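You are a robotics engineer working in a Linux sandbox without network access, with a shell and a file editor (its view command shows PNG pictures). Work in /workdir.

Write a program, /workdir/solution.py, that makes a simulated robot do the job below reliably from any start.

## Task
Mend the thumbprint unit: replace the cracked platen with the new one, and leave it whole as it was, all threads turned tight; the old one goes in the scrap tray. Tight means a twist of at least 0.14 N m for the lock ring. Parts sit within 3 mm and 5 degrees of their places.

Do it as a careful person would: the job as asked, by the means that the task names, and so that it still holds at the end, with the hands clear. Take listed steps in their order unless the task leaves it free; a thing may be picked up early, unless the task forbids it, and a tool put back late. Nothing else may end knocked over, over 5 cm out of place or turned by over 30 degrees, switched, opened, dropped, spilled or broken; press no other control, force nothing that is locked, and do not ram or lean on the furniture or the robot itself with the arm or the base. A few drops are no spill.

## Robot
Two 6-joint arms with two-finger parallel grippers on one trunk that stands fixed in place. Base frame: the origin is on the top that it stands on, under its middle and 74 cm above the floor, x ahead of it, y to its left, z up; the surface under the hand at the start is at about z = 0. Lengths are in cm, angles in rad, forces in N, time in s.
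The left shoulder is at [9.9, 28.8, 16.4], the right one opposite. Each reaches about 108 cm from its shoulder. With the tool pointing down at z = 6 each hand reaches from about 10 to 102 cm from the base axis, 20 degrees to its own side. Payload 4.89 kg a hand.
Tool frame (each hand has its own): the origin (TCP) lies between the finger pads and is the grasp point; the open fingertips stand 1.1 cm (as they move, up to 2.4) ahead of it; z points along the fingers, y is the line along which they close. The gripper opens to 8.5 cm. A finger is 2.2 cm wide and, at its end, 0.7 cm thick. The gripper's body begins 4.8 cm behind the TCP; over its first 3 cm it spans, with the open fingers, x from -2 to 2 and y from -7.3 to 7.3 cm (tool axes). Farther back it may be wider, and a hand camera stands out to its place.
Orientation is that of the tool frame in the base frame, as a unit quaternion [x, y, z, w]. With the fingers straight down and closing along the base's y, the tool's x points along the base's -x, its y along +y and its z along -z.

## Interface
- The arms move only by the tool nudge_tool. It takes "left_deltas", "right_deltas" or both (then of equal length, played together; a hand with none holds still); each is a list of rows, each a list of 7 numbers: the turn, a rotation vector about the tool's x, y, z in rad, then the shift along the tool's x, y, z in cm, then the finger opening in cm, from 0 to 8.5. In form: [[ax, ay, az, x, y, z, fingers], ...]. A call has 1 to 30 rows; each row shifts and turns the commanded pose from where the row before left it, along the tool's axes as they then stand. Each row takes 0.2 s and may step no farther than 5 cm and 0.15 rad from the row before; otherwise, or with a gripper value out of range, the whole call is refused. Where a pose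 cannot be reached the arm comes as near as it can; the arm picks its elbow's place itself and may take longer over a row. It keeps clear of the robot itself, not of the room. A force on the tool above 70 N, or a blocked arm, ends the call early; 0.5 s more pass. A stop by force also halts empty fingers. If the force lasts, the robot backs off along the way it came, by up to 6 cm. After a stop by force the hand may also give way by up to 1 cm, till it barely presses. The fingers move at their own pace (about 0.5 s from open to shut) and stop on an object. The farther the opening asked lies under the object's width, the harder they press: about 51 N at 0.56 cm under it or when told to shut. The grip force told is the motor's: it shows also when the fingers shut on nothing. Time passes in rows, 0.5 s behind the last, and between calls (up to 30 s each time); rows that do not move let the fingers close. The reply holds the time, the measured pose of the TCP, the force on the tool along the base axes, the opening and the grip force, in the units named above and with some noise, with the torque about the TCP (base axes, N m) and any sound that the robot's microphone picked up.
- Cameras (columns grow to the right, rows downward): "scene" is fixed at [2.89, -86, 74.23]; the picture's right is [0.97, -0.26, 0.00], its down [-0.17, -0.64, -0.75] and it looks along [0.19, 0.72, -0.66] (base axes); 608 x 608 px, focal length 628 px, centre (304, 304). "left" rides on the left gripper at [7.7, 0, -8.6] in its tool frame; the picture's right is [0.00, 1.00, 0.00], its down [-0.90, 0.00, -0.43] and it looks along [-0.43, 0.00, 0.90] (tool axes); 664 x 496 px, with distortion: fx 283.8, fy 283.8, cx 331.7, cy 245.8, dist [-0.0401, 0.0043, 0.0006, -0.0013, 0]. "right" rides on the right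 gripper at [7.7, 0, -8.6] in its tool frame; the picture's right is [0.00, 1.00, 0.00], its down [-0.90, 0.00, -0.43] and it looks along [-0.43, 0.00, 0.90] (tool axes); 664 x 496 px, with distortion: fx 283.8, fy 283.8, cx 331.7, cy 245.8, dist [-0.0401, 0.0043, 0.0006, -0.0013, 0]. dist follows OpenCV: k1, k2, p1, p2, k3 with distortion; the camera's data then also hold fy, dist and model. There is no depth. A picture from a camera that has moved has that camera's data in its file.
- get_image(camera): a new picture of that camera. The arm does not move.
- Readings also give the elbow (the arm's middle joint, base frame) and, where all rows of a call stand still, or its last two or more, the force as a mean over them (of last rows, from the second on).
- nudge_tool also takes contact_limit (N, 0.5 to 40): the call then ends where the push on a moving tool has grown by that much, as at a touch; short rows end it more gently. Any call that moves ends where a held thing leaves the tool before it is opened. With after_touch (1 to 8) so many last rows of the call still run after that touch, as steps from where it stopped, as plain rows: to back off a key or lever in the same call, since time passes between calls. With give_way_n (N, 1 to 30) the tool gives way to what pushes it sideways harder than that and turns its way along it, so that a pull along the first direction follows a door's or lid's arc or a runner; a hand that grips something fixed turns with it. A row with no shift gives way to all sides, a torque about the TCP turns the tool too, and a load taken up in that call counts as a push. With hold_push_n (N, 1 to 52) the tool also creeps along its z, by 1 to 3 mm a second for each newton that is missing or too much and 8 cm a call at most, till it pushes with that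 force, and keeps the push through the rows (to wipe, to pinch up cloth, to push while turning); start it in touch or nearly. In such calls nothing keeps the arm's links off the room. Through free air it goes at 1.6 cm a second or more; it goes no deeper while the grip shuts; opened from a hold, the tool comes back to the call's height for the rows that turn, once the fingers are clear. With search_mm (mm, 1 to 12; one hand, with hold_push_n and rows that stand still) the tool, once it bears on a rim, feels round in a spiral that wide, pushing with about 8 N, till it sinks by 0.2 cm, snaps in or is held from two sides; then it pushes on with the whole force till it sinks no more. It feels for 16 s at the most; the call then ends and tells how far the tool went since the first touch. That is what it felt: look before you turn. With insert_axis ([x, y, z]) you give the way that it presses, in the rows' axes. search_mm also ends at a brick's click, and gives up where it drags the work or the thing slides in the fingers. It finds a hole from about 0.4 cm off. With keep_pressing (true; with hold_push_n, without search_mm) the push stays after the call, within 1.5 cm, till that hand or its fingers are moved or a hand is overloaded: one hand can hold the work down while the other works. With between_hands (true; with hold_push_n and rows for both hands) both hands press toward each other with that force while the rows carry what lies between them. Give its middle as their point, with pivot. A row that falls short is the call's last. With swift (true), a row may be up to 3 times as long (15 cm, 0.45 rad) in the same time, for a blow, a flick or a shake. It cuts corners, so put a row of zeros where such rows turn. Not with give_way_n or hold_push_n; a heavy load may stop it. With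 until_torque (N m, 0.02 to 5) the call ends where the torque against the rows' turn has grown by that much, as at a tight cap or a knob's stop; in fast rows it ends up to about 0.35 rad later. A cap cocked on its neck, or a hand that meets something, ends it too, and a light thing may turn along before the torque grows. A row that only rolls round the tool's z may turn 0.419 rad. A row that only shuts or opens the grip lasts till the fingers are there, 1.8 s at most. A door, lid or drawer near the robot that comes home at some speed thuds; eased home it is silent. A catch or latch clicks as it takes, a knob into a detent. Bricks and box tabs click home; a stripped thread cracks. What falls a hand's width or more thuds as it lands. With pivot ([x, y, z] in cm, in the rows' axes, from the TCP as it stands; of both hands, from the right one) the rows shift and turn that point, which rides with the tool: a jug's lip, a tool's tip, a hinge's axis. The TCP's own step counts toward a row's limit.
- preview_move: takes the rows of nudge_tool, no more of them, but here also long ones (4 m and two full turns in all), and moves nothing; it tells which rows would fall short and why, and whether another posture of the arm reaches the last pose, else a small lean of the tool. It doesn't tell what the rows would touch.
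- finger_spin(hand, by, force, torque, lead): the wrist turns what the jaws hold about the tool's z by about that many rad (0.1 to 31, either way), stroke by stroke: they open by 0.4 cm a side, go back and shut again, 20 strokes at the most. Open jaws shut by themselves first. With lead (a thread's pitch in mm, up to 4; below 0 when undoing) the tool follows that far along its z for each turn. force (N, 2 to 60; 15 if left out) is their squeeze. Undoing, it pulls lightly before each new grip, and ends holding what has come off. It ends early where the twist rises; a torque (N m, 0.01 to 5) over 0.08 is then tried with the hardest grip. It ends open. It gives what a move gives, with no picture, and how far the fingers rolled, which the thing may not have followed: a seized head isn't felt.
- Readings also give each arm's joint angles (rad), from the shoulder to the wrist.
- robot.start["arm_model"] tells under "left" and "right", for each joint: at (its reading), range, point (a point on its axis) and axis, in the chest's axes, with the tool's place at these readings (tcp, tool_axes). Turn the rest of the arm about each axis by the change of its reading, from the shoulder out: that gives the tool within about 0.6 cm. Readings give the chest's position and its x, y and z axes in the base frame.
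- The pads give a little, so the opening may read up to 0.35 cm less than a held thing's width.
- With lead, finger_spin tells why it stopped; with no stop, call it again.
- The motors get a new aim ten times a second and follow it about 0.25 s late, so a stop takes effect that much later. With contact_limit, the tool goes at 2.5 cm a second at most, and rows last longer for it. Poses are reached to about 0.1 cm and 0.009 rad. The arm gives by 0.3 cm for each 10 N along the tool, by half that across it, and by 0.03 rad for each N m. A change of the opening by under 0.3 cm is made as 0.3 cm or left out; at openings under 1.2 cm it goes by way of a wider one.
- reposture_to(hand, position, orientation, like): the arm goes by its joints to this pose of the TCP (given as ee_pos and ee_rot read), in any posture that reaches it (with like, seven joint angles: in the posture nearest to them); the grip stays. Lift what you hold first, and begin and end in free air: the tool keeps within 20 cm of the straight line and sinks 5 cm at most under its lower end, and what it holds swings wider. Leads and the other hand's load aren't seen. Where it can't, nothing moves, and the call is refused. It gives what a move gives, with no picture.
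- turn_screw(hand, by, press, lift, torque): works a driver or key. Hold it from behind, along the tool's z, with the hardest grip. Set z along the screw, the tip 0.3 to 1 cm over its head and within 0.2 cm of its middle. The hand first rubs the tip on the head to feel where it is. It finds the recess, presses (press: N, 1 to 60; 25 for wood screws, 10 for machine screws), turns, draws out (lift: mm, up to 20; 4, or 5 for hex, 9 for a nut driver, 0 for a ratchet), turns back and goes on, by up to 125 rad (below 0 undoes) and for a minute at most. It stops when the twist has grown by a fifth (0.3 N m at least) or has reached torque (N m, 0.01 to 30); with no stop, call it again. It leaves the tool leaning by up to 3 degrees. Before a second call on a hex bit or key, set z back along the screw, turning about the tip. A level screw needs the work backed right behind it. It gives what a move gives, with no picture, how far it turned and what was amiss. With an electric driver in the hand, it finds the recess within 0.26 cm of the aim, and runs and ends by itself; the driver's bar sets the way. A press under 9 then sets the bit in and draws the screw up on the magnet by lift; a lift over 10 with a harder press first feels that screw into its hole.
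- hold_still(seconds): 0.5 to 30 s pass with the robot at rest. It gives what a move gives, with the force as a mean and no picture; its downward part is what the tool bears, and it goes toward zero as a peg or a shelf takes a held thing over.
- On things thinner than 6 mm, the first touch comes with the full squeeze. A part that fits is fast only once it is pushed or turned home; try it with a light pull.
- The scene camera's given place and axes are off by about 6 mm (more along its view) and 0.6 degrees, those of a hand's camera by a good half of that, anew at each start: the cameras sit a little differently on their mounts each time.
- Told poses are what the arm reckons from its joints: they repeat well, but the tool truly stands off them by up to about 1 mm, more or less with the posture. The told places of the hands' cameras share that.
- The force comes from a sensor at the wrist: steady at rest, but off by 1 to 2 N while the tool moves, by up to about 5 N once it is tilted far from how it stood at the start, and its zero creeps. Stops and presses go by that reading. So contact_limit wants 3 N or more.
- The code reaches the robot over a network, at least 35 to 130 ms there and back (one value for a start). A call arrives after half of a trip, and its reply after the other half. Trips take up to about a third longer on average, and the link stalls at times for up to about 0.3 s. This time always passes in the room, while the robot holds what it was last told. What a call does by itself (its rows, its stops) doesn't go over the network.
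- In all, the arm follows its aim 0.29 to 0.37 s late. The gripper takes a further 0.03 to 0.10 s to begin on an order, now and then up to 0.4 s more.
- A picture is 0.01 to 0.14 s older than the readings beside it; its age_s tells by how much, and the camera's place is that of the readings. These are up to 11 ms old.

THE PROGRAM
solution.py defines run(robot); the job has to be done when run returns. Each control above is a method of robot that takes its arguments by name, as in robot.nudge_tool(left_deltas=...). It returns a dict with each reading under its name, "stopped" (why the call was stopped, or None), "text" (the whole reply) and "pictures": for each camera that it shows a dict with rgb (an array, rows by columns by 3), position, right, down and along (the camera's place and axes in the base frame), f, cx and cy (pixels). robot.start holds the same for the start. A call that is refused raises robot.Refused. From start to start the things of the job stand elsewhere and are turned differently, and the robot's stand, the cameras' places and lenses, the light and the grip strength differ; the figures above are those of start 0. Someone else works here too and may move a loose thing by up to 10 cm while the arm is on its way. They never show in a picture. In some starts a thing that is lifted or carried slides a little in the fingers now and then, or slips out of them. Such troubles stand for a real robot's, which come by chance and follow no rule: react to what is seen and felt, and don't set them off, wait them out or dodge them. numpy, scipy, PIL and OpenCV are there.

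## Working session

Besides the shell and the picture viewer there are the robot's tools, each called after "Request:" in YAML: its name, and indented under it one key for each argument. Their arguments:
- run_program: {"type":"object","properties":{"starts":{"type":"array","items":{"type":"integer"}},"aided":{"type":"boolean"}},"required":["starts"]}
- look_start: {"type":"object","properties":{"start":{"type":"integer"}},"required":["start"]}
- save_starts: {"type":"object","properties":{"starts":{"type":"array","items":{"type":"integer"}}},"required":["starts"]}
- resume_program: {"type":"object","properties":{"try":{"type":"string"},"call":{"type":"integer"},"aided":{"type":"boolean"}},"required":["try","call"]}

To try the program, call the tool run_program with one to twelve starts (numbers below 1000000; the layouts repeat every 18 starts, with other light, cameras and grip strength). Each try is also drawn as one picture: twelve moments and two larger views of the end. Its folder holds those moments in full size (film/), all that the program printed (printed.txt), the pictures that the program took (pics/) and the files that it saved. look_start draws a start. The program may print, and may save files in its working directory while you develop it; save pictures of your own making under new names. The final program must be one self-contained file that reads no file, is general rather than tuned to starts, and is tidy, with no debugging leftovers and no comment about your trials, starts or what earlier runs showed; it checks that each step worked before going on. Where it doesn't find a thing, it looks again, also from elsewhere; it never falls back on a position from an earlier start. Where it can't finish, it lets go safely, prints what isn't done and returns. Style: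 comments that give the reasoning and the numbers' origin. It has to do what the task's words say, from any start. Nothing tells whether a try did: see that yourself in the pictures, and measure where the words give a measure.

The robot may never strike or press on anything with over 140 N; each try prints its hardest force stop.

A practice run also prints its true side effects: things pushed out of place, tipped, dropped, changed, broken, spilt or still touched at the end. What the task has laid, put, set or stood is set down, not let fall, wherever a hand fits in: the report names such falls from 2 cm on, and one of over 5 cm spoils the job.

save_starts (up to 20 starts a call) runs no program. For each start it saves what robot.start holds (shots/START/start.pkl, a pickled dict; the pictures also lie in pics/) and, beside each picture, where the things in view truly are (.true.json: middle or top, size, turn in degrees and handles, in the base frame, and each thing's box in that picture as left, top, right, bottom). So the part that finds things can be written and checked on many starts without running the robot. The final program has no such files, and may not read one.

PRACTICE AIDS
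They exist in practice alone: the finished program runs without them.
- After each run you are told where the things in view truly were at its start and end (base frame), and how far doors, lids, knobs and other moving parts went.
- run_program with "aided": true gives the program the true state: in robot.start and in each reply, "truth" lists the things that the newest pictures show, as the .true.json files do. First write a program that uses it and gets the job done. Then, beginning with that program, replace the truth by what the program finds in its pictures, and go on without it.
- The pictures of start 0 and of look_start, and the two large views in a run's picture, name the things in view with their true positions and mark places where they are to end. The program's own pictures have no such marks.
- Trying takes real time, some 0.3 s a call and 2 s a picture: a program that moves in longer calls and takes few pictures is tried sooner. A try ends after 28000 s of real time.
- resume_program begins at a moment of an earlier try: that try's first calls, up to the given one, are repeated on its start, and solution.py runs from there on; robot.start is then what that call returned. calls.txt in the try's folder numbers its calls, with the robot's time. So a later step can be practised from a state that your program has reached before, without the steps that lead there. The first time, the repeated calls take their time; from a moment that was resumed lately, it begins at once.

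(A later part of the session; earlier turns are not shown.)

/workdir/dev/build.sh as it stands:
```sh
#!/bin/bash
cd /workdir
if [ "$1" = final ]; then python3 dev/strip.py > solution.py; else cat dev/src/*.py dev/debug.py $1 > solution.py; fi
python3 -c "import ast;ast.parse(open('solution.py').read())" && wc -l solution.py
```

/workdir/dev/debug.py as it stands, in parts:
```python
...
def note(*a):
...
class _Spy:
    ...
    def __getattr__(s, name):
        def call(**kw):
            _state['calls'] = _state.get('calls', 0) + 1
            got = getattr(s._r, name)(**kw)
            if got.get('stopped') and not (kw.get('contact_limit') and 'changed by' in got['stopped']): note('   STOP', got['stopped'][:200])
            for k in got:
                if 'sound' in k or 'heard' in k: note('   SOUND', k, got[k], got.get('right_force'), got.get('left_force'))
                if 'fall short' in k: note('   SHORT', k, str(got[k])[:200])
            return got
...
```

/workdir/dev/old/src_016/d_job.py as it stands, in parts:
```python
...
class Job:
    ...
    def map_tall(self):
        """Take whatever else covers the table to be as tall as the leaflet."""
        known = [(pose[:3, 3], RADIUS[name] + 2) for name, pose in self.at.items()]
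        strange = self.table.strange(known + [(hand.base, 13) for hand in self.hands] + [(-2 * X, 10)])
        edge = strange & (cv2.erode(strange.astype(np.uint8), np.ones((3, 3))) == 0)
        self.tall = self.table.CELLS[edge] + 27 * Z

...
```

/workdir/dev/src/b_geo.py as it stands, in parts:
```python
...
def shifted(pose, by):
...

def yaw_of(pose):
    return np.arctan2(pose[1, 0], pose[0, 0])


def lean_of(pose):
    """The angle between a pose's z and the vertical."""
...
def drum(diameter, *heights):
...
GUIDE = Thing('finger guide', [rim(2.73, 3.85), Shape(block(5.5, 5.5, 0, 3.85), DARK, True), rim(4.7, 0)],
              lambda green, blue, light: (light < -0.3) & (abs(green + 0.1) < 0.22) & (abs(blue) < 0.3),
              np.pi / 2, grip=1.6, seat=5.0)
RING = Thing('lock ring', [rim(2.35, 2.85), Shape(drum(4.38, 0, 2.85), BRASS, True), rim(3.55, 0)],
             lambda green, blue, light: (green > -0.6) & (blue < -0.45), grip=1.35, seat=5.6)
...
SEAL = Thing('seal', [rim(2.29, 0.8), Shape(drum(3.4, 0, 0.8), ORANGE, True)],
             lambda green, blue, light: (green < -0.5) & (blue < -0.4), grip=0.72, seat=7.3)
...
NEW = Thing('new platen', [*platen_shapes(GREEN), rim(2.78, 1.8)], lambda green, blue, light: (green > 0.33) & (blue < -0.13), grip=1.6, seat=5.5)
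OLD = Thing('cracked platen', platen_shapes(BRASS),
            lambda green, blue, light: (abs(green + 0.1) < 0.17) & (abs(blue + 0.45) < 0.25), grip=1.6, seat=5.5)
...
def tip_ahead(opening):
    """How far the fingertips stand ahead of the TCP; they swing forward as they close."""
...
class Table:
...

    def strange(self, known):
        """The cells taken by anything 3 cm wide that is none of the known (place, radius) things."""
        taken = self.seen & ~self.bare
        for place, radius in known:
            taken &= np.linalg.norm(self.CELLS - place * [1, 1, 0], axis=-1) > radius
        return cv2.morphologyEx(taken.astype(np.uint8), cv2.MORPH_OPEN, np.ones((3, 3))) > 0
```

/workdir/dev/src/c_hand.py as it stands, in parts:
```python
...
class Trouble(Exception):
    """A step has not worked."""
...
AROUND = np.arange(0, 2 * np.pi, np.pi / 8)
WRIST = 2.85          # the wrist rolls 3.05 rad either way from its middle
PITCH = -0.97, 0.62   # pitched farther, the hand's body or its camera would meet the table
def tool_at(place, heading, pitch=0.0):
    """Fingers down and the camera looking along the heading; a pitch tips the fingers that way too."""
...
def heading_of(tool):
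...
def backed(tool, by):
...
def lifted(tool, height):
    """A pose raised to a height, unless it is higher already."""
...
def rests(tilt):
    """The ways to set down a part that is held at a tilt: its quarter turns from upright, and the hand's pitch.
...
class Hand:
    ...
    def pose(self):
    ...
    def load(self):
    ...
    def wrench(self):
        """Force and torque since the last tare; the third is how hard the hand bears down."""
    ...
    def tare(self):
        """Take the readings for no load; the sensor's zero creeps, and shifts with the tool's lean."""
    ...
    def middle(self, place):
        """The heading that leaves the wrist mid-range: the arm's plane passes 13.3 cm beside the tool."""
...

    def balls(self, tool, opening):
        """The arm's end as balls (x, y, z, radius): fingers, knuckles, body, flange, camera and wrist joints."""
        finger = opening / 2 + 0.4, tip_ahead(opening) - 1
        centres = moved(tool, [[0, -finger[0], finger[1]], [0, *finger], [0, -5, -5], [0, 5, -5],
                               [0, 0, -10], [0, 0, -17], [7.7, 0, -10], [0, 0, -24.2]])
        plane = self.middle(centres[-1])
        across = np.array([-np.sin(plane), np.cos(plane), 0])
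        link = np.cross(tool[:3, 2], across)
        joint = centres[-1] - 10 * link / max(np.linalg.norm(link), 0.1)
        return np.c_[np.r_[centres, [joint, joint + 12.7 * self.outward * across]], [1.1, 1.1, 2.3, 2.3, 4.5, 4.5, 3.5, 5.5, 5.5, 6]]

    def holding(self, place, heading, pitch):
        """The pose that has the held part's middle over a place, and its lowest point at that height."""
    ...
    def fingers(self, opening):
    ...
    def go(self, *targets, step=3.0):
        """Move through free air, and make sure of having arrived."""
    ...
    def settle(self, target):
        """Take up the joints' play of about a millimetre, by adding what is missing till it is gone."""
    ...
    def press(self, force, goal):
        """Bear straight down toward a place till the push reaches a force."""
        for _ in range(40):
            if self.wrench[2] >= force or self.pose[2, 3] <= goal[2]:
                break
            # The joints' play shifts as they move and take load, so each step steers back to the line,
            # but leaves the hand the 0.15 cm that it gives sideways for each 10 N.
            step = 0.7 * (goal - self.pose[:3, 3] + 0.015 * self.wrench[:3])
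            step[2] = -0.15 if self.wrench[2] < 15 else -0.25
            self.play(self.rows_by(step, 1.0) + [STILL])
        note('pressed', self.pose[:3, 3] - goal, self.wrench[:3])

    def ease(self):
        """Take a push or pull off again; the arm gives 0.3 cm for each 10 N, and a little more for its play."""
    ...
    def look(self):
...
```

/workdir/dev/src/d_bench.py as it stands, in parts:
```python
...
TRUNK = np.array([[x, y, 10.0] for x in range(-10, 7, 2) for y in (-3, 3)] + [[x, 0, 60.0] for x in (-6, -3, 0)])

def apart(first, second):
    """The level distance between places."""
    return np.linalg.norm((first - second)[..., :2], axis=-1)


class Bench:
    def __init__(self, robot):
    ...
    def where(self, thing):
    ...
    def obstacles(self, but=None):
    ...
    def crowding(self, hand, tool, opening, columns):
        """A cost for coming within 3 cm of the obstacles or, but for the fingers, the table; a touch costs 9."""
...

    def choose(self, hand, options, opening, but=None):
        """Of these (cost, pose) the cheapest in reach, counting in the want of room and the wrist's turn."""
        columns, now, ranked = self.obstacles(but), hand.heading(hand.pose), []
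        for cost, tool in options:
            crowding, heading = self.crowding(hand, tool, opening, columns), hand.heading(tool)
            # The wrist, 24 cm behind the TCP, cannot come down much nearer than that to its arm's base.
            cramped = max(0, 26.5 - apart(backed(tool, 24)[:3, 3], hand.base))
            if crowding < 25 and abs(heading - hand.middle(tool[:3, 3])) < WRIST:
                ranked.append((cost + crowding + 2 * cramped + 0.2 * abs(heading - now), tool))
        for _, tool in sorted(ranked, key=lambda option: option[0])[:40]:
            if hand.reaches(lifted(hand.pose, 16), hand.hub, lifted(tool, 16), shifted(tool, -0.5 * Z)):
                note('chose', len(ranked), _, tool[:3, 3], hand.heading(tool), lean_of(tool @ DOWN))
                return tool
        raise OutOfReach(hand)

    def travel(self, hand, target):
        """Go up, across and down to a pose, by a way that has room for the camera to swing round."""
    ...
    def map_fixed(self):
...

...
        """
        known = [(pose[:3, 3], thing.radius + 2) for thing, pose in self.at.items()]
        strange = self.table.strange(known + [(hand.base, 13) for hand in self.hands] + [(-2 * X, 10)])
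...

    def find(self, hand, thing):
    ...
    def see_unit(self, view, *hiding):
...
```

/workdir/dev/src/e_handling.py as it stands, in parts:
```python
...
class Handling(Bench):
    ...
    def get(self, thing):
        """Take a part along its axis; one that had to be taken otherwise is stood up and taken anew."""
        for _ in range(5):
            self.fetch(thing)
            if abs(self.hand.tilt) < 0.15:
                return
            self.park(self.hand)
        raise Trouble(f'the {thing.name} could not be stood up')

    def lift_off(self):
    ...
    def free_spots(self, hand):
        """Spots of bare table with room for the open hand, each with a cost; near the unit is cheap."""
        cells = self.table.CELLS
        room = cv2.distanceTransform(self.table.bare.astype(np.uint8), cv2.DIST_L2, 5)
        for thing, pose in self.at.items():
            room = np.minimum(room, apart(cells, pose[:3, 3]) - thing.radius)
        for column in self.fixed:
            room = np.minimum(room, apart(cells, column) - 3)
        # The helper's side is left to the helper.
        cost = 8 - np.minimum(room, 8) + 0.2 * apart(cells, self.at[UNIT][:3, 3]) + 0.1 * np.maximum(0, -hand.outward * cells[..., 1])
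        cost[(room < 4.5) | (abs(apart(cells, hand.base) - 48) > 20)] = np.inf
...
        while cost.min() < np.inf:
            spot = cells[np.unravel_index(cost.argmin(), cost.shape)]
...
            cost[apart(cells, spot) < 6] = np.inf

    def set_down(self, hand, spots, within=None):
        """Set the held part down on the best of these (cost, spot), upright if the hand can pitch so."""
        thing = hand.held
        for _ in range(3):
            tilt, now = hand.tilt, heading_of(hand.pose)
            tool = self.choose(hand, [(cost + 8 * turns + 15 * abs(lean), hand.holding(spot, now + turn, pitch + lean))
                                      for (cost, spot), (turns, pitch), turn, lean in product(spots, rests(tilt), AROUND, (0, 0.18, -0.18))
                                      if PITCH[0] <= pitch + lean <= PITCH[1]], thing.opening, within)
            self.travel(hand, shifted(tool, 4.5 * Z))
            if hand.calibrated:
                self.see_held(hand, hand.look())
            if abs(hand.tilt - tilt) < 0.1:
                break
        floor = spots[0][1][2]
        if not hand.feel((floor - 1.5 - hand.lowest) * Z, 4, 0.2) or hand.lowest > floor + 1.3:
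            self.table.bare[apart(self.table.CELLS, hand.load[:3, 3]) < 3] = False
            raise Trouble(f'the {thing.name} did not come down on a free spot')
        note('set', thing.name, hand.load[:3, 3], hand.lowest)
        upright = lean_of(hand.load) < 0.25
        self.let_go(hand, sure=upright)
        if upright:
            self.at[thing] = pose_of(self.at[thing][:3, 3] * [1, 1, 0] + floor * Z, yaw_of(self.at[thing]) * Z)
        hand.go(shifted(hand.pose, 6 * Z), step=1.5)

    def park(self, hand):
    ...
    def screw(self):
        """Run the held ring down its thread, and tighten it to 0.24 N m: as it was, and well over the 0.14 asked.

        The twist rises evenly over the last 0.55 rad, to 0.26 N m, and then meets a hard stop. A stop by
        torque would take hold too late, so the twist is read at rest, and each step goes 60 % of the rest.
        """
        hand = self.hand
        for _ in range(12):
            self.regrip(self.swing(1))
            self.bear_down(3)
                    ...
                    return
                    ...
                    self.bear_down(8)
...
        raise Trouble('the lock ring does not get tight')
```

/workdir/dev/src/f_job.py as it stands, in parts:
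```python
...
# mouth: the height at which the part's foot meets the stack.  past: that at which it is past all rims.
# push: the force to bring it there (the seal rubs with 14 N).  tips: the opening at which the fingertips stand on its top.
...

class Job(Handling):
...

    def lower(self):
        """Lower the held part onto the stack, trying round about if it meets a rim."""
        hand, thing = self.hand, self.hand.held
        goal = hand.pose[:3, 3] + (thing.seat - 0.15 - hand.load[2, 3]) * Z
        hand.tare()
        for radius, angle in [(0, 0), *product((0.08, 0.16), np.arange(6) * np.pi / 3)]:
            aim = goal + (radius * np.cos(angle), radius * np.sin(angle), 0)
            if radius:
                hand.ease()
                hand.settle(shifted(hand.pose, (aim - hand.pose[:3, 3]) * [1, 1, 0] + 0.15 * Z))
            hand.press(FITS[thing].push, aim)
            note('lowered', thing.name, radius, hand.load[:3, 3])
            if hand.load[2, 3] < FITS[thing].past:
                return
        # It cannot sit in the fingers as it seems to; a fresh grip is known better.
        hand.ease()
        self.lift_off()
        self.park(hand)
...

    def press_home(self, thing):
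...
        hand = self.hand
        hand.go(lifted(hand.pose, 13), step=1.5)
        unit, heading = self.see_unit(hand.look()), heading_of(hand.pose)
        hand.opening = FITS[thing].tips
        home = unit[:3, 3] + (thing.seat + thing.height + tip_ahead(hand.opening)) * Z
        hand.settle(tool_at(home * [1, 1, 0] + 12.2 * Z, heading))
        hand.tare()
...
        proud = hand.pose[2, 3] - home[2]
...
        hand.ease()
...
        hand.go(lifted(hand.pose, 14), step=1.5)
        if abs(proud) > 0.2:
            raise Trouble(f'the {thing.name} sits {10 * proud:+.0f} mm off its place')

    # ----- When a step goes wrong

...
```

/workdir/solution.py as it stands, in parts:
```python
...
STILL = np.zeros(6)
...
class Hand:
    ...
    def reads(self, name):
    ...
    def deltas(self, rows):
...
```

```bash
cd /workdir && python3 - <<'E'
def sub(p,a,b):
    s=open(p).read(); assert s.count(a)==1,(p,a,s.count(a)); open(p,'w').write(s.replace(a,b))
g='dev/src/b_geo.py'; d='dev/src/d_bench.py'; e='dev/src/e_handling.py'; j='dev/src/f_job.py'
sub(d,'''        """Take whatever else covers the table to be as tall as the leaflet."""
        known = [(pose[:3, 3], thing.radius + 2) for thing, pose in self.at.items()]
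        strange = self.table.strange(known + [(hand.base, 13) for hand in self.hands] + [(-2 * X, 10)])
        self.fixed = np.r_[TRUNK, self.table.CELLS[::2, ::2][strange[::2, ::2]] + 27 * Z]
''','''        """Take whatever else covers the table to be shaped like the leaflet, which leans back from the robot.

        That rises by 2 cm for each cm behind its front edge, up to 27 cm.
        """
        known = [(pose[:3, 3], thing.radius + 2) for thing, pose in self.at.items()]
        strange = self.table.strange(known + [(hand.base, 13) for hand in self.hands] + [(-2 * X, 10)])
        cells = self.table.CELLS[::2, ::2][strange[::2, ::2]]
        offsets = cells[:, None] - cells
        behind = np.where((np.abs(offsets[..., 1]) < 7) & (offsets[..., 0] < 20), offsets[..., 0], 0).max(axis=1, initial=0)
        self.fixed = np.r_[TRUNK, cells + np.minimum(4 + 2 * behind, 27)[:, None] * Z]
''')
sub(e,'''        while cost.min() < np.inf:
            spot = cells[np.unravel_index(cost.argmin(), cost.shape)]
            yield cost.min(), spot
            cost[apart(cells, spot) < 6] = np.inf
''','''        columns = self.obstacles()
        while cost.min() < np.inf:
            spot = cells[np.unravel_index(cost.argmin(), cost.shape)]
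            # However the hand leans to set it down, it must stand upright there to take it again.
            yield cost.min() + min(self.crowding(hand, tool_at(spot + 2.5 * Z, heading), 7, columns) for heading in AROUND[::4]), spot
            cost[apart(cells, spot) < 6] = np.inf
''')
sub(e,"upright = lean_of(hand.load) < 0.25 and abs(hand.tilt) < 0.3","upright = lean_of(hand.load) < 0.25")
sub(e,"step, room = np.clip(1.3 * (0.26 - twist), 0.03, 0.3), room - step","step, room = np.clip(1.3 * (0.26 - twist), 0.03, min(1.6 * step, 0.3)), room - step")
sub(j,'''# home: the force that seats it; push fits take up to 45 N, and the seal's is a light one.
Fit = namedtuple('Fit', 'mouth past push tips home')
FITS = {NEW: Fit(6.3, 5.9, 4, 0.6, 3), SEAL: Fit(8.7, 8.1, 20, 2.45, 25),
        RING: Fit(8.7, 6.2, 4, 3.0, 3), GUIDE: Fit(8.7, 5.8, 5, 3.6, 47)}''','''Fit = namedtuple('Fit', 'mouth past push tips')
FITS = {NEW: Fit(6.3, 5.9, 4, 0.6), SEAL: Fit(8.7, 8.1, 24, 2.6), RING: Fit(8.7, 6.2, 4, 3.0), GUIDE: Fit(8.7, 5.8, 5, 3.6)}''')
sub(j,"# push: the force to bring it there.  tips:","# push: the force to bring it there (the seal rubs with 14 N).  tips:")
s=open(j).read()
a=s.index("    def press_home"); b=s.index("    # ----- When a step")
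s=s[:a]+'''    def press_home(self, thing):
        """Feel a part's top with the fingertips, whose height tells whether it is in its place; press a push fit home."""
        hand = self.hand
        hand.go(lifted(hand.pose, 13), step=1.5)
        unit, heading = self.see_unit(hand.look()), heading_of(hand.pose)
        hand.opening = FITS[thing].tips
        home = unit[:3, 3] + (thing.seat + thing.height + tip_ahead(hand.opening)) * Z
        hand.settle(tool_at(home * [1, 1, 0] + 12.2 * Z, heading))
        hand.tare()
        hand.press(3, home - 0.4 * Z)
        proud = hand.pose[2, 3] - home[2]
        note('felt', thing.name, proud)
        if thing is GUIDE and -0.2 < proud < 0.9 or thing is SEAL and 0.15 < proud < 0.9:
            hand.press(48, home - 0.6 * Z)  # push fits take up to 45 N
            proud = max(hand.pose[2, 3] - home[2], 0)  # such a load folds the fingers in by 2 or 3 mm
            note('home', thing.name, hand.pose[2, 3] - home[2])
        hand.ease()
        hand.fingers(thing.opening)  # folded in, they would take the glass along
        hand.go(lifted(hand.pose, 14), step=1.5)
        if abs(proud) > 0.2:
            raise Trouble(f'the {thing.name} sits {10 * proud:+.0f} mm off its place')

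'''+s[b:]
open(j,'w').write(s)
sub('dev/debug.py',"note('   SOUND', got[k])","note('   SOUND', k, got[k], got.get('right_force'), got.get('left_force'))")
E
dev/build.sh; grep -v 'SHORT\|see unit\|twist\|pressed' runs/022_start5/log.txt | awk '/STEP put in the lock/{f=1} /STEP put in the finger/{f=0} f' | awk '/ v[0-9]/{ for(i=1;i<=NF;i++) if($i ~ /^ring/) r=$i; next} /chose 2[0-9] 0\./{next} {print substr($0,1,110), "   |", r}' | head -120
```

```text
1457 solution.py
 506.8 c408 STEP put in the lock ring    | 
 548.5 c449 measured lock ring [38.62  0.87  2.63] [37.96  2.1   2.22] 90.76 1.73    | ring38.6,0.9,-0.3/t90
 548.5 c450 chose 11 12.18 [38.61  0.92  4.01] 2.07 0.0    | ring38.6,0.9,-0.3/t90
 555.0 c454 see lock ring [37.96  2.11] -152.64 1.85 [0.93]    | ring38.6,0.9,-0.3/t90
 565.7 c461 closed lock ring 4.32 [ 0.   0.1 -0.1]    | ring38.6,0.9,-0.3/t90
 565.7 c462 held lock ring [ 0.03  0.   -0.  ] 90.49    | ring38.6,0.8,-0.4/t90
 569.3 c464 pull 0.01 [-0.1  0.  -2.1]    | ring38.6,0.8,-0.4/t90
 573.4 c466 chose 342 11.38 [ 16.96 -13.92   3.98] 2.07 0.01    | ring38.6,0.8,-0.4/t90
 579.1 c470 held lock ring [-0.  0.  0.] 90.49    | ring17.0,-14.0,4.1/t89
 584.9 c471 set lock ring [ 16.36 -12.77   2.2 ] 0.0    | ring17.0,-14.0,4.1/t89
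 624.1 c506 chose 27 1.65 [ 16.3  -18.31  13.  ] 1.55 0.0    | ring16.4,-14.3,-0.8/t90
 633.1 c515 measured lock ring [ 16.4  -14.3    2.61] [ 15.75 -13.07   2.21] 90.6 1.74    | ring16.4,-14.3,-0.8/t90
 633.1 c516 chose 11 12.19 [ 16.4  -14.25   4.  ] 2.07 0.0    | ring16.4,-14.3,-0.8/t90
 639.6 c520 see lock ring [ 15.72 -13.09] -151.66 1.8 [0.88]    | ring16.4,-14.3,-0.8/t90
 650.0 c527 closed lock ring 4.42 [0.2 0.  0.3]    | ring16.4,-14.3,-0.8/t90
 650.0 c528 held lock ring [ 0.01  0.   -0.  ] 90.66    | ring16.4,-14.4,-0.8/t90
 653.6 c530 pull 0.01 [ 0.2 -0.1 -2.1]    | ring16.4,-14.4,-0.8/t90
 657.7 c532 chose 342 11.38 [ 17.   -13.99   4.  ] 2.09 0.01    | ring16.4,-14.4,-0.8/t90
 659.6 c534 held lock ring [-0.    0.01  0.  ] 90.66    | ring17.0,-14.0,3.7/t90
 665.6 c535 set lock ring [ 16.39 -12.74   2.21] 0.0    | ring17.0,-14.0,3.7/t90
 713.7 c579 measured lock ring [ 17.36 -13.79   2.61] [ 16.7  -12.56   2.23] 90.71 1.73    | ring17.4,-13.9,-0.6/t90
 713.7 c580 chose 12 12.19 [ 17.35 -13.74   4.01] 2.08 0.0    | ring17.4,-13.9,-0.6/t90
 720.3 c584 see lock ring [ 16.7 -12.6] -152.02 1.86 [0.94]    | ring17.4,-13.9,-0.6/t90
 727.5 c588 closed lock ring 4.29 [0.2 0.1 0.2]    | ring17.4,-13.9,-0.6/t90
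 727.5 c589 held lock ring [ 0.   -0.01  0.  ] 90.61    | ring17.4,-13.9,-0.6/t90
 731.0 c591 pull 0.01 [-0.1 -0.2 -2.4]    | ring17.4,-13.9,-0.6/t90
 735.1 c593 chose 342 11.38 [ 16.94 -13.9    4.02] 2.08 0.01    | ring17.4,-13.9,-0.6/t90
 737.0 c595 held lock ring [-0. -0.  0.] 90.61    | ring16.9,-14.0,3.8/t90
 742.8 c596 set lock ring [ 16.31 -12.8    2.23] 0.03    | ring16.9,-14.0,3.8/t90
 791.0 c640 measured lock ring [ 16.86 -14.07   2.61] [ 16.19 -12.85   2.18] 90.4 1.72    | ring16.9,-14.1,-0.6/t90
 791.0 c641 chose 12 12.19 [ 16.84 -14.03   3.98] 2.07 0.0    | ring16.9,-14.1,-0.6/t90
 797.6 c645 see lock ring [ 16.18 -12.83] -151.47 1.88 [0.96]    | ring16.9,-14.1,-0.6/t90
 808.0 c652 closed lock ring 4.32 [ 0.1 -0.3 -0.1]    | ring16.9,-14.1,-0.6/t90
 808.0 c653 held lock ring [ 0.04 -0.01 -0.  ] 90.3    | ring16.9,-14.1,-0.6/t90
 811.6 c655 pull 0.01 [ 0.7 -0.6 -1.7]    | ring16.9,-14.1,-0.6/t90
 815.7 c657 chose 342 11.38 [ 16.94 -13.91   4.04] 2.07 0.01    | ring16.9,-14.1,-0.6/t90
 817.6 c659 held lock ring [ 0.08 -0.01  0.  ] 90.3    | ring17.0,-14.0,3.8/t90
 823.7 c660 set lock ring [ 16.39 -12.83   2.26] 0.07    | ring17.0,-14.0,3.8/t90
 862.9 c695 chose 27 1.86 [ 16.17 -18.37  13.  ] 1.55 0.0    | ring16.3,-14.4,-0.9/t90
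 872.0 c704 measured lock ring [ 16.28 -14.37   2.62] [ 15.62 -13.15   2.22] 90.41 1.74    | ring16.3,-14.4,-0.9/t90
 872.0 c705 chose 11 12.19 [ 16.27 -14.33   4.01] 2.07 0.0    | ring16.3,-14.4,-0.9/t90
 878.8 c709 see lock ring [ 15.63 -13.15] -151.47 1.83 [0.91]    | ring16.3,-14.4,-0.9/t90
 886.2 c713 closed lock ring 4.32 [-0.2  0.4 -0.2]    | ring16.3,-14.4,-0.9/t90
 886.2 c714 held lock ring [ 0.01  0.01 -0.  ] 90.55    | ring16.3,-14.4,-0.9/t90
 889.8 c716 pull 0.01 [ 0.2 -0.2 -2.3]    | ring16.3,-14.4,-0.9/t90
 893.9 c718 chose 342 11.38 [ 16.97 -13.93   4.  ] 2.09 0.01    | ring16.3,-14.4,-0.9/t90
 895.8 c720 held lock ring [ 0. -0. -0.] 90.55    | ring17.0,-14.0,3.6/t90
 901.7 c721 set lock ring [ 16.32 -12.72   2.22] 0.01    | ring17.0,-14.0,3.6/t90
 904.7 c723 TROUBLE the lock ring could not be stood up    | ring17.0,-14.0,3.6/t90
 910.7 c729 find unit [21.57  2.28] 30.12 0.91    | ring15.0,-15.1,-0.3/t90
 944.6 c761 chose 27 4.05 [ 14.92 -19.03  13.  ] 1.56 0.0    | ring15.0,-15.1,-0.3/t90
 953.6 c770 measured lock ring [ 14.93 -15.06   2.61] [ 14.26 -13.85   2.22] 90.49 1.72    | ring15.0,-15.1,-0.3/t90
 953.6 c771 chose 11 12.2 [ 14.92 -15.02   4.01] 2.08 0.0    | ring15.0,-15.1,-0.3/t90
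 960.6 c775 see lock ring [ 14.27 -13.85] -151.31 1.87 [0.95]    | ring15.0,-15.1,-0.3/t90
 971.1 c782 closed lock ring 4.32 [ 0.  -0.1  0.4]    | ring15.0,-15.1,-0.3/t90
 971.1 c783 held lock ring [0.01 0.01 0.  ] 90.68    | ring15.0,-15.1,-0.4/t90
 974.6 c785 pull 0.01 [ 0.3 -0.2 -2.1]    | ring15.0,-15.1,-0.4/t90
 978.7 c787 chose 342 11.38 [ 16.94 -13.89   3.96] 2.09 0.01    | ring15.0,-15.1,-0.4/t90
 982.0 c791 held lock ring [-0.    0.01  0.  ] 90.68    | ring16.9,-14.0,4.0/t90
 987.7 c792 set lock ring [ 16.24 -12.82   2.48] 0.29    | ring16.9,-14.0,4.0/t90
1036.0 c836 measured lock ring [ 16.91 -14.01   2.5 ] [ 16.23 -12.79   2.1 ] 90.62 1.75    | ring16.9,-14.1,-0.6/t90
1036.0 c837 chose 11 12.19 [ 16.9  -13.96   3.89] 2.09 0.0    | ring16.9,-14.1,-0.6/t90
1042.6 c841 see lock ring [ 16.22 -12.8 ] -150.72 1.87 [0.95]    | ring16.9,-14.1,-0.6/t90
1053.0 c848 closed lock ring 4.29 [ 0.1  0.2 -0.3]    | ring16.9,-14.1,-0.6/t90
1053.0 c849 held lock ring [-0.01 -0.01  0.  ] 90.12    | ring16.9,-14.1,-0.6/t90
1056.6 c851 pull 0.01 [ 0.1  0.  -1.7]    | ring16.9,-14.1,-0.6/t90
1060.7 c853 chose 341 11.38 [ 16.96 -13.94   3.92] 2.1 0.0    | ring16.9,-14.1,-0.6/t90
1062.6 c855 held lock ring [-0.  0. -0.] 90.12    | ring17.0,-14.1,4.0/t89
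1068.5 c856 set lock ring [ 16.29 -12.79   2.11] -0.08    | ring17.0,-14.1,4.0/t89
1118.1 c901 measured lock ring [ 16.99 -14.     2.53] [ 16.3  -12.79   2.13] 90.63 1.73    | ring17.0,-14.1,-0.6/t90
1118.1 c902 chose 11 12.19 [ 16.98 -13.95   3.91] 2.09 0.0    | ring17.0,-14.1,-0.6/t90
1124.6 c906 see lock ring [ 16.3  -12.79] -150.8 1.88 [0.96]    | ring17.0,-14.1,-0.6/t90
1135.2 c913 closed lock ring 4.29 [-0.3 -0.2 -0.2]    | ring17.0,-14.1,-0.6/t90
1135.2 c914 held lock ring [-0.01 -0.   -0.  ] 90.33    | ring17.0,-14.0,-0.6/t90
1138.8 c916 pull 0.01 [-0.2 -0.3 -1.8]    | ring17.0,-14.0,-0.6/t90
1138.8 c917    STOP stopped in row 4 (right hand): the held thing left the tool; the commanded pose is now the    | ring17.0,-14.0,-0.6/t90
1140.1 c917 TROUBLE the lock ring slipped out of the fingers    | ring17.0,-14.0,-0.6/t90
1146.7 c923 find unit [21.55  2.25] 30.12 0.89    | ring16.7,-14.2,-0.4/t90
1180.7 c955 chose 27 1.17 [ 16.55 -18.16  13.  ] 1.54 0.0    | ring16.7,-14.2,-0.4/t90
1189.7 c964 measured lock ring [ 16.67 -14.17   2.6 ] [ 15.89 -13.02   2.2 ] 90.66 1.73    | ring16.7,-14.2,-0.4/t90
1189.7 c967 chose 11 12.17 [ 16.66 -14.13   3.98] 2.17 0.0    | ring16.7,-14.2,-0.4/t90
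1196.5 c971 see lock ring [ 15.89 -13.  ] -146.82 1.9 [0.97]    | ring16.7,-14.2,-0.4/t90
1205.9 c977 closed lock ring 4.29 [-0.1 -0.2 -0.2]    | ring16.7,-14.2,-0.4/t90
1205.9 c978 held lock ring [0.05 0.01 0.  ] 90.72    | ring16.7,-14.2,-0.5/t90
1209.4 c980 pull 0.01 [ 0.2 -0.1 -2.1]    | ring16.7,-14.2,-0.5/t90
1213.5 c982 chose 348 11.38 [ 16.92 -13.86   4.02] 2.17 0.01    | ring16.7,-14.2,-0.5/t90
1215.5 c984 held lock ring [ 0.01 -0.    0.  ] 90.72    | ring17.0,-14.0,4.0/t90
1221.3 c985 set lock ring [ 16.22 -12.82   2.18] -0.02    | ring17.0,-14.0,4.0/t90
1269.7 c1029 measured lock ring [ 17.32 -13.71   2.63] [ 16.54 -12.56   2.21] 90.71 1.74    | ring17.4,-13.8,-0.1/t90
1269.7 c1030 chose 11 9.52 [ 17.9  -14.53   3.66] 2.17 0.62    | ring17.4,-13.8,-0.1/t90
1277.0 c1034 see lock ring [ 16.53 -12.55] -146.29 1.65 [0.82]    | ring17.4,-13.8,-0.1/t90
1287.7 c1041 closed lock ring 4.42 [-0.5  0.   0.3]    | ring17.4,-13.8,-0.1/t90
1287.7 c1042 held lock ring [-0.04 -0.    0.  ] 55.46    | ring17.4,-13.7,-0.1/t90
1291.2 c1044 pull 0.01 [-0.6 -0.3 -1.9]    | ring17.4,-13.7,-0.1/t90
1295.3 c1046 chose 372 3.68 [38.69  2.42  2.47] 1.78 0.97    | ring17.4,-13.7,-0.1/t90
1302.7 c1051 held lock ring [-0.  0. -0.] 55.46    | ring39.0,1.0,4.5/t1
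1308.7 c1052 set lock ring [39.03  0.95 -0.07] -0.08    | ring39.0,1.0,4.5/t1
1358.9 c1097 measured lock ring [39.02  0.98  1.85] [39.02  0.96  0.01] 0.08 1.8    | ring39.0,1.0,0.0
1358.9 c1098 chose 93 0.01 [39.02  0.96  3.16] 2.97 0.0    | ring39.0,1.0,0.0
1364.4 c1102 see lock ring [39.05  0.96] -106.65 1.79 [0.95]    | ring39.0,1.0,0.0
1374.6 c1109 closed lock ring 4.42 [-0.8  0.   0.4]    | ring39.0,1.0,0.0
1374.6 c1110 held lock ring [-0.01 -0.    0.  ] 0.28    | ring39.0,0.9,0.0
1378.1 c1112 pull 0.01 [-0.1 -0.2 -2.3]    | ring39.0,0.9,0.0
1382.2 c1114 chose 15 1.14 [21.59  2.24  8.78] 2.98 0.0    | ring39.0,0.9,0.0
1385.2 c1117 held lock ring [-0.01 -0.   -0.  ] 0.28    | ring21.5,2.3,10.1/t1
1385.2 c1117 line [ 0.11 -0.01 -1.07]    | ring21.5,2.3,10.1/t1
1387.9 c1120 held lock ring [0. 0. 0.] 0.28    | ring21.6,2.3,9.1
1387.9 c1120 line [-0.01 -0.04 -0.01]    | ring21.6,2.3,9.1
1401.5 c1132 lowered lock ring 0 [21.58  2.24  8.  ]    | ring21.6,2.3,9.1
1410.4 c1140 lowered lock ring 0.08 [21.76  2.29  8.03]    | ring21.6,2.3,9.1
1419.2 c1148 lowered lock ring 0.08 [21.66  2.34  8.01]    | ring21.6,2.3,9.1
1428.2 c1156 lowered lock ring 0.08 [21.54  2.26  8.01]    | ring21.6,2.3,9.1
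1448.2 c1174 lowered lock ring 0.08 [21.54  2.25  6.36]    | ring21.6,2.3,9.1
1456.0 c1181 lowered lock ring 0.08 [21.56  2.18  6.33]    | ring21.6,2.3,9.1
1463.7 c1188 lowered lock ring 0.08 [21.66  2.22  6.29]    | ring21.6,2.3,9.1
1471.4 c1195 lowered lock ring 0.16 [21.77  2.29  6.24]    | ring21.6,2.3,9.1
1479.1 c1202 lowered lock ring 0.16 [21.72  2.42  6.32]    | ring21.6,2.3,9.1
1488.0 c1210 lowered lock ring 0.16 [21.59  2.4   6.27]    | ring21.6,2.3,9.1
1495.7 c1217 lowered lock ring 0.16 [21.54  2.25  6.31]    | ring21.6,2.3,9.1
1504.6 c1225 lowered lock ring 0.16 [21.61  2.12  6.32]    | ring21.6,2.3,9.1
```

```bash
cd /workdir && cat > dev/x3.py <<'E'

def note(*a): pass
def run(robot):
    np.set_printoptions(precision=2, suppress=True, linewidth=250)
    s = robot.start
    hand = Hand(robot, 'right', dict(s)); hand.opening = 0
    def show(tag):
        got = robot.get_image(camera='right')
        print(tag, hand.readings['time'], hand.pose[:3, 3], hand.reads('force'), hand.reads('moment'), [(t['name'][-4:], t['centre'], t['tilt'], t['yaw']) for t in got['truth'] if 'centre' in t and t['name'][-4:] in ('ring', 'unit', 'seal')])
    show('start')
    for k in range(2):
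        r = robot.nudge_tool(**hand.deltas([STILL] * 3), hold_push_n=4, search_mm=2.5); hand.readings.update(r)
        print(r['stopped'], {k: r[k] for k in r if k not in s})
        show('searched')
E
cat dev/src/[abc]_*.py dev/x3.py > solution.py
```

```text
(no output)
```

Request:
resume_program:
  try: "022_start5"
  call: 1140
  aided: true

```text
start 5: the program ran to its end; ended at 1426 s after 5 calls; force stops 0; side effects: tr ring is still touched; picture: runs/025_start5/film.png
truly, at the start (base frame, cm): thumbprint unit middle [21.6, 2.3, 3.2], turned -150.0 degrees; platen middle [21.1, -15.6, 1.6], turned 133.0 degrees; lock ring middle [21.6, 2.3, 7.0], turned -150.0 degrees; finger guide middle [21.6, 2.3, 6.9], turned -150.0 degrees; cracked platen middle [21.6, 2.3, 7.1], turned -150.0 degrees; scrap tray top [32.0, 24.0, 0.4], turned -90.0 degrees; leaflet middle [56.0, -33.8, 13.3], turned -102.0 degrees; scrap tray middle [32.0, 24.0, 1.4], turned -90.0 degrees
truly, at the end (base frame, cm): thumbprint unit middle [21.6, 2.3, 3.2], turned -150.0 degrees; platen middle [21.5, 2.2, 7.2], turned 150.0 degrees; platen seal middle [21.5, 2.1, 7.8], turned -165.0 degrees; lock ring middle [21.4, 2.0, 7.7], turned -165.0 degrees; finger guide middle [32.9, -9.9, 1.9], turned -150.0 degrees; cracked platen middle [32.1, 24.2, 1.8], turned -100.0 degrees; scrap tray top [32.0, 24.0, 0.4], turned -90.0 degrees; scrap tray middle [32.0, 24.0, 1.4], turned -90.0 degrees
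start 1410.4 [21.8   2.3  11.21] [-0.7 -0.8  5.7] [-0.07  0.1   0.  ] [('unit', [21.6, 2.3, 3.2], 0, -150.0), ('seal', [21.5, 2.3, 7.7], 0, -172.0), ('ring', [21.8, 2.3, 9.4], 3, -164.0)]
stopped in row 3 (right hand): it sank and bears again, or is held from two sides; the commanded pose is now the measured one {'left_mean force': [-1.14, 0.26, 0.34], 'right_mean force': [-1.12, 0.41, 1.44], 'the right tool went since the first touch': [-0.16, -0.15, -1.88], 'stopped in row 3 (right hand)': 'it sank and bears again, or is held from two sides; the commanded pose is now the measured one'}
searched 1417.7 [21.64  2.15  9.32] [0.1 0.4 0.9] [-0.1   0.04  0.  ] [('unit', [21.6, 2.3, 3.2], 0, -150.0), ('seal', [21.6, 2.2, 7.7], 0, -167.0), ('ring', [21.6, 2.2, 7.6], 4, -165.0)]
stopped in row 3 (right hand): it sank and bears again, or is held from two sides; the commanded pose is now the measured one {'left_mean force': [-1.18, 0.33, 0.28], 'right_mean force': [1.02, 0.41, 2.84], 'the right tool went since the first touch': [-0.24, -0.29, 0.09], 'stopped in row 3 (right hand)': 'it sank and bears again, or is held from two sides; the commanded pose is now the measured one'}
searched 1425.8 [21.42  1.88  9.41] [0.2 1.5 0.8] [-0.05 -0.03 -0.01] [('unit', [21.6, 2.3, 3.2], 0, -150.0), ('seal', [21.5, 2.1, 7.8], 3, -165.0), ('ring', [21.4, 2.0, 7.7], 4, -165.0)]
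```

Request:
resume_program:
  try: "022_start5"
  call: 1202
  aided: true

```text
start 5: the program ran to its end; ended at 1493 s after 5 calls; force stops 0; side effects: tr ring is still touched; picture: runs/026_start5/film.png
truly, at the start (base frame, cm): thumbprint unit middle [21.6, 2.3, 3.2], turned -150.0 degrees; platen middle [21.1, -15.6, 1.6], turned 133.0 degrees; lock ring middle [21.6, 2.3, 7.0], turned -150.0 degrees; finger guide middle [21.6, 2.3, 6.9], turned -150.0 degrees; cracked platen middle [21.6, 2.3, 7.1], turned -150.0 degrees; scrap tray top [32.0, 24.0, 0.4], turned -90.0 degrees; leaflet middle [56.0, -33.8, 13.3], turned -102.0 degrees; scrap tray middle [32.0, 24.0, 1.4], turned -90.0 degrees
truly, at the end (base frame, cm): thumbprint unit middle [21.6, 2.3, 3.2], turned -150.0 degrees; platen middle [21.6, 2.3, 7.1], turned 142.0 degrees; platen seal middle [21.6, 2.3, 7.7], turned -172.0 degrees; lock ring middle [21.6, 2.3, 7.5], turned -164.0 degrees; finger guide middle [32.9, -9.9, 1.9], turned -150.0 degrees; cracked platen middle [32.1, 24.2, 1.8], turned -100.0 degrees; scrap tray top [32.0, 24.0, 0.4], turned -90.0 degrees; scrap tray middle [32.0, 24.0, 1.4], turned -90.0 degrees
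start 1479.1 [21.74  2.43  9.5 ] [-1.1  2.1  4.7] [-0.06 -0.02 -0.02] [('unit', [21.6, 2.3, 3.2], 0, -150.0), ('seal', [21.6, 2.4, 7.7], 2, -174.0), ('ring', [21.7, 2.4, 7.8], 2, -164.0)]
stopped in row 3 (right hand): it sank and bears again, or is held from two sides; the commanded pose is now the measured one {'left_mean force': [-1.1, 0.47, 0.19], 'right_mean force': [-0.31, -0.03, 2.71], 'the right tool went since the first touch': [-0.07, -0.13, -0.31], 'stopped in row 3 (right hand)': 'it sank and bears again, or is held from two sides; the commanded pose is now the measured one'}
searched 1488.6 [21.66  2.3   9.19] [-0.6 -0.1  0.5] [ 0.03  0.01 -0.02] [('unit', [21.6, 2.3, 3.2], 0, -150.0), ('seal', [21.6, 2.3, 7.7], 0, -172.0), ('ring', [21.6, 2.3, 7.5], 0, -164.0)]
stopped in row 3 (right hand): it sank and bears again, or is held from two sides; the commanded pose is now the measured one {'left_mean force': [-1.13, 0.51, 0.16], 'right_mean force': [-0.33, -0.25, 2.59], 'the right tool went since the first touch': [0.0, 0.0, 0.0], 'stopped in row 3 (right hand)': 'it sank and bears again, or is held from two sides; the commanded pose is now the measured one'}
searched 1492.5 [21.66  2.3   9.19] [-0.4 -0.2  0.8] [0.   0.05 0.01] [('unit', [21.6, 2.3, 3.2], 0, -150.0), ('seal', [21.6, 2.3, 7.7], 0, -172.0), ('ring', [21.6, 2.3, 7.5], 0, -164.0)]
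```

```bash
cd /workdir && python3 - <<'E'
def sub(p,a,b):
    s=open(p).read(); assert s.count(a)==1,(p,a,s.count(a)); open(p,'w').write(s.replace(a,b))
c='dev/src/c_hand.py'; d='dev/src/d_bench.py'; e='dev/src/e_handling.py'; j='dev/src/f_job.py'
sub(c,"""        for _ in range(40):
            if self.wrench[2] >= force""","""        for _ in range(60):
            if self.wrench[2] >= force""")
sub(c,"step[2] = -0.15 if self.wrench[2] < 15 else -0.25","step[2] = -0.1 if force < 10 else -0.17  # each mm past the touch adds 3 N")
sub(c,"note('pressed', self.pose[:3, 3] - goal, self.wrench[:3])","note('pressed', self.pose[:3, 3] - goal, self.wrench)")
sub(d,'''    def choose(self, hand, options, opening, but=None):
        """Of these (cost, pose) the cheapest in reach, counting in the want of room and the wrist's turn."""
        columns, now, ranked = self.obstacles(but), hand.heading(hand.pose), []
        for cost, tool in options:
            crowding, heading = self.crowding(hand, tool, opening, columns), hand.heading(tool)
            # The wrist, 24 cm behind the TCP, cannot come down much nearer than that to its arm's base.
            cramped = max(0, 26.5 - apart(backed(tool, 24)[:3, 3], hand.base))
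            if crowding < 25 and abs(heading - hand.middle(tool[:3, 3])) < WRIST:
                ranked.append((cost + crowding + 2 * cramped + 0.2 * abs(heading - now), tool))
''','''    def choose(self, hand, options, opening, but=None):
        """Of these (cost, pose) the cheapest in reach, counting in the want of room and the wrist's turn."""
        columns, now, ranked = self.obstacles(but), hand.heading(hand.pose), []
        for cost, tool in options:
            crowding, heading = self.crowding(hand, tool, opening, columns), hand.heading(tool)
            if crowding < 25 and abs(heading - hand.middle(tool[:3, 3])) < WRIST:
                ranked.append((cost + crowding + hand.cramp(tool) + 0.2 * abs(heading - now), tool))
''')
sub(c,'''    def balls(self, tool, opening):''','''    def cramp(self, tool):
        """A cost for the wrist, 24 cm behind the TCP, being about as near to the arm's base as it can come."""
        return 2 * max(0, 26.5 - apart(backed(tool, 24)[:3, 3], self.base))

    def balls(self, tool, opening):''')
sub(d,'''def apart(first, second):
    """The level distance between places."""
    return np.linalg.norm((first - second)[..., :2], axis=-1)


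''','')
sub('dev/src/b_geo.py','''def yaw_of(pose):''','''def apart(first, second):
    """The level distance between places."""
    return np.linalg.norm((first - second)[..., :2], axis=-1)


def yaw_of(pose):''')
sub(e,'''        columns = self.obstacles()
        while cost.min() < np.inf:
            spot = cells[np.unravel_index(cost.argmin(), cost.shape)]
            # However the hand leans to set it down, it must stand upright there to take it again.
            yield cost.min() + min(self.crowding(hand, tool_at(spot + 2.5 * Z, heading), 7, columns) for heading in AROUND[::4]), spot
''','''        while cost.min() < np.inf:
            spot = cells[np.unravel_index(cost.argmin(), cost.shape)]
            yield cost.min(), spot
''')
s=open(e).read()
a=s.index("    def set_down(self"); b=s.index("            self.travel(hand, shifted(tool, 4.5 * Z))")
s=s[:a]+'''    def placings(self, hand, spots):
        """The tool's poses for setting the held part on these (cost, spot), each with a cost.

        A part that is to be taken again needs room for that: straight from above, or from its top's side if it lies.
        """
        columns, now = self.obstacles(), heading_of(hand.pose)
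        for (cost, spot), (turns, pitch), turn in product(spots, rests(hand.tilt), AROUND):
            if hand.held is not OLD:
                top = (tool_at(spot, now + turn, pitch) @ hand.grasp)[:3, 2]
                again = (tool_at(spot + 3 * Z, np.arctan2(-top[1], -top[0]), PITCH[1]) if turns == 1
                         else tool_at(spot + 3 * Z, now + turn))
                cost += self.crowding(hand, again, hand.held.opening, columns) + hand.cramp(again)
            for lean in (0, 0.18, -0.18):
                if PITCH[0] <= pitch + lean <= PITCH[1]:
                    yield cost + 8 * turns + 15 * abs(lean), hand.holding(spot, now + turn, pitch + lean)

    def set_down(self, hand, spots, within=None):
        """Set the held part down on the best of these (cost, spot), upright if the hand can pitch so."""
        thing = hand.held
        for _ in range(3):
            tilt, tool = hand.tilt, self.choose(hand, self.placings(hand, spots), thing.opening, within)
'''+s[b:]
open(e,'w').write(s)
sub(e,'''            if abs(self.hand.tilt) < 0.15:
                return
            self.park(self.hand)
''','''            if abs(self.hand.tilt) < 0.15:
                return
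            self.table.shun(self.hand.load[:3, 3])
            self.park(self.hand)
''')
sub(e,"            self.table.bare[apart(self.table.CELLS, hand.load[:3, 3]) < 3] = False\n","            self.table.shun(hand.load[:3, 3])\n")
sub('dev/src/b_geo.py','''    def strange(self, known):''','''    def shun(self, place):
        """Keep a place that has given trouble from being used again."""
        self.bare[apart(self.CELLS, place) < 1.2] = False

    def strange(self, known):''')
sub('dev/src/b_geo.py',"taken &= np.linalg.norm(self.CELLS - place * [1, 1, 0], axis=-1) > radius","taken &= apart(self.CELLS, place) > radius")
s=open(j).read()
a=s.index("    def lower(self"); b=s.index("        # It cannot sit in the fingers")
s=s[:a]+'''    def lower(self):
        """Lower the held part onto the stack, trying round about at each rim that it meets."""
        hand, thing = self.hand, self.hand.held
        goal = hand.pose[:3, 3] + (thing.seat - 0.15 - hand.load[2, 3]) * Z
        hand.tare()
        shifts, level = [0 * Z], np.inf
        while shifts:
            aim = goal + shifts.pop(0)
            hand.ease()
            hand.settle(shifted(hand.pose, (aim - hand.pose[:3, 3]) * [1, 1, 0] + 0.1 * Z))
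            hand.press(FITS[thing].push, aim)
            note('lowered', thing.name, aim - goal, hand.load[:3, 3])
            if hand.load[2, 3] < FITS[thing].past:
                return
            if hand.load[2, 3] < level - 0.6:  # the clearances are about 0.07 cm
                shifts, level = [0 * Z] * (level < np.inf) + [*drum(0.14, 0)[::12], *drum(0.28, 0)[4::8]], hand.load[2, 3]
'''+s[b:]
open(j,'w').write(s)
E
dev/build.sh; grep -v 'SHORT\|see unit\|twist\|pressed' runs/022_start2/log.txt | awk '/TROUBLE the new platen slipped/{f=1} /STEP put in the seal/{f=0} f' | awk '/ v[0-9]/{ for(i=1;i<=NF;i++) if($i ~ /^plat/) r=$i; next} /chose 2[0-9] 0\./{next} {print substr($0,1,110), "   |", r}' | grep -B6 -A12 'not where'; echo;  grep -v 'SHORT\|see unit\|twist\|pressed' runs/022_start8/log.txt | awk '/ v[0-9]/{ for(i=1;i<=NF;i++) if($i ~ /^plat/) r=$i; next} /chose 2[0-9] 0\./{next} {print substr($0,1,110), "   |", r}' | grep -B6 -A5 'not where'; grep -v 'SHORT\|see unit\|twist\|pressed' runs/022_start11/log.txt | awk '/ v[0-9]/{ for(i=1;i<=NF;i++) if($i ~ /^plat/) r=$1 $3 $i; next} /chose 2[0-9] 0\./{next} {print substr($0,1,110), "   |", r}' | grep -B8 -A5 'did not come down'
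```

```text
1477 solution.py
1311.9 c948 TROUBLE the new platen could not be stood up    | plat38.0,-11.0,4.4/t1
1320.0 c954 find unit [22.3  -5.24] 82.35 0.94    | plat37.9,-10.9,0.0
1354.2 c986 chose 22 4.44 [ 36.73 -14.82  21.  ] 1.27 0.0    | plat37.9,-10.9,0.0
1367.6 c997 measured new platen [ 37.95 -10.91   2.78] [ 37.93 -10.92   0.06] 0.45 1.69    | plat37.9,-10.9,0.0
1367.6 c998 chose 32 7.04 [ 37.22 -10.45   3.24] 2.56 0.5    | plat37.9,-10.9,0.0
1374.1 c1002 see new platen [ 38.41 -10.82] 18.36 0.22 [0.08, 0.22]    | plat31.7,-4.8,0.0
1374.1 c1002 TROUBLE the new platen is not where it was    | plat31.7,-4.8,0.0
1382.4 c1008 find unit [22.28 -5.23] 82.29 0.94    | plat31.7,-4.8,0.0
1425.4 c1049 measured new platen [31.75 -4.81  2.84] [31.75 -4.8   0.07] 0.7 1.77    | plat31.7,-4.8,0.0
1425.4 c1050 chose 71 7.24 [31.34 -4.68  3.41] 2.86 0.25    | plat31.7,-4.8,0.0
1431.6 c1054 see new platen [31.75 -4.8 ] 15.4 1.81 [0.94]    | plat31.7,-4.8,0.0
1436.7 c1057 closed new platen 2.81 [-0.2  0.   2.5]    | plat31.7,-4.8,0.0
1436.7 c1058 held new platen [ 0.04  0.01 -0.  ] 14.87    | plat31.7,-4.8,0.0
1438.4 c1059 pull 0.01 [ 0.4  0.2 -0.5]    | plat31.7,-4.8,0.0
1442.7 c1061 chose 221 4.26 [30.57  9.15  3.35] 2.82 0.26    | plat31.7,-4.8,0.0
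1447.3 c1065 held new platen [ 0.   -0.01  0.  ] 14.87    | plat30.9,9.0,4.4
1453.2 c1066 set new platen [30.94  8.97  0.1 ] 0.09    | plat30.9,9.0,4.4
1456.0 c1069 chose 91 0.04 [30.94  8.97  3.4 ] 2.62 0.0    | plat30.9,9.0,4.4
1460.8 c1074 see new platen [30.96  8.96] 15.39 1.74 [0.81]    | plat30.9,9.0,0.0

 676.1 c489 find unit [ 69.81 -12.79] 174.79 0.51    | plat33.0,0.1,0.0
 681.0 c494 find unit [17.37 -5.95] 106.78 0.79    | plat33.0,0.1,0.0
 718.6 c526 chose 25 3.51 [32.74 -3.97 13.  ] 1.53 0.0    | plat33.0,0.1,0.0
 738.0 c539 measured new platen [32.98  0.08  2.8 ] [32.99  0.07  0.06] 0.18 1.7    | plat33.0,0.1,0.0
 738.0 c540 chose 30 7.12 [32.31  0.6   3.24] 2.48 0.5    | plat33.0,0.1,0.0
 745.0 c544 see new platen [33.07  1.72] -2.49 0.15 [0.13, 0.15]    | plat35.3,-6.8,0.0
 745.0 c544 TROUBLE the new platen is not where it was    | plat35.3,-6.8,0.0
 753.3 c550 find unit [ 69.58 -12.65] 176.85 0.55    | plat35.3,-6.8,0.0
 754.8 c553 find unit [ 69.6  -12.66] 176.56 0.52    | plat35.3,-6.8,0.0
 759.8 c558 find unit [17.37 -5.95] 106.77 0.78    | plat35.3,-6.8,0.0
 797.4 c590 chose 19 5.32 [34.54 -2.78 13.  ] 1.38 0.0    | plat35.3,-6.8,0.0
 802.2 c595 chose 21 2.61 [39.16 -7.88 13.  ] 2.88 0.0    | plat35.3,-6.8,0.0
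1155.1 c872 see new platen [43.43 -1.04] -3.23 1.84 [0.93]    | 1155.1v145plat43.4,-1.0,0.0
1164.7 c879 closed new platen 2.76 [ 0.4 -0.2  2.5]    | 1155.1v145plat43.4,-1.0,0.0
1164.7 c880 held new platen [ 0.02 -0.01 -0.  ] 14.24    | 1164.7v146plat43.4,-1.0,0.0
1166.3 c881 pull 0.01 [-0.3  0.6 -0.7]    | 1164.7v146plat43.4,-1.0,0.0
1170.6 c883 chose 222 3.37 [42.53 -0.9   3.37] 2.93 0.25    | 1164.7v146plat43.4,-1.0,0.0
1172.5 c885 held new platen [-0.49 -0.07  0.77] 14.24    | 1172.5v147plat42.9,-0.8,2.4/t7
1172.5 c886 chose 245 3.35 [46.71 -9.8   4.03] 2.93 0.51    | 1172.5v147plat42.9,-0.8,2.4/t7
1178.7 c891 held new platen [-0.   -0.01  0.  ] 29.47    | 1178.7v148plat48.1,-9.8,3.0/t17
1183.3 c892 TROUBLE the new platen did not come down on a free spot    | 1178.7v148plat48.1,-9.8,3.0/t17
1195.1 c899 find unit [ 31.63 -13.39] 111.05 0.96    | 1195.1v149plat32.1,-13.3,16.4/t15
1195.1 c900 chose 261 3.39 [43.11  0.69  4.03] 0.49 0.51    | 1195.1v149plat32.1,-13.3,16.4/t15
1200.9 c904 held new platen [ 0.01 -0.02 -0.  ] 29.47    | 1200.9v150plat41.9,-0.1,3.1/t17
1205.7 c905 set new platen [41.96 -0.03  1.28] 1.28    | 1200.9v150plat41.9,-0.1,3.1/t17
1252.8 c949 measured new platen [41.54 -0.6   2.83] [41.55 -0.59  0.11] 0.23 1.79    | 1252.8v158plat41.5,-0.5,0.0
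```

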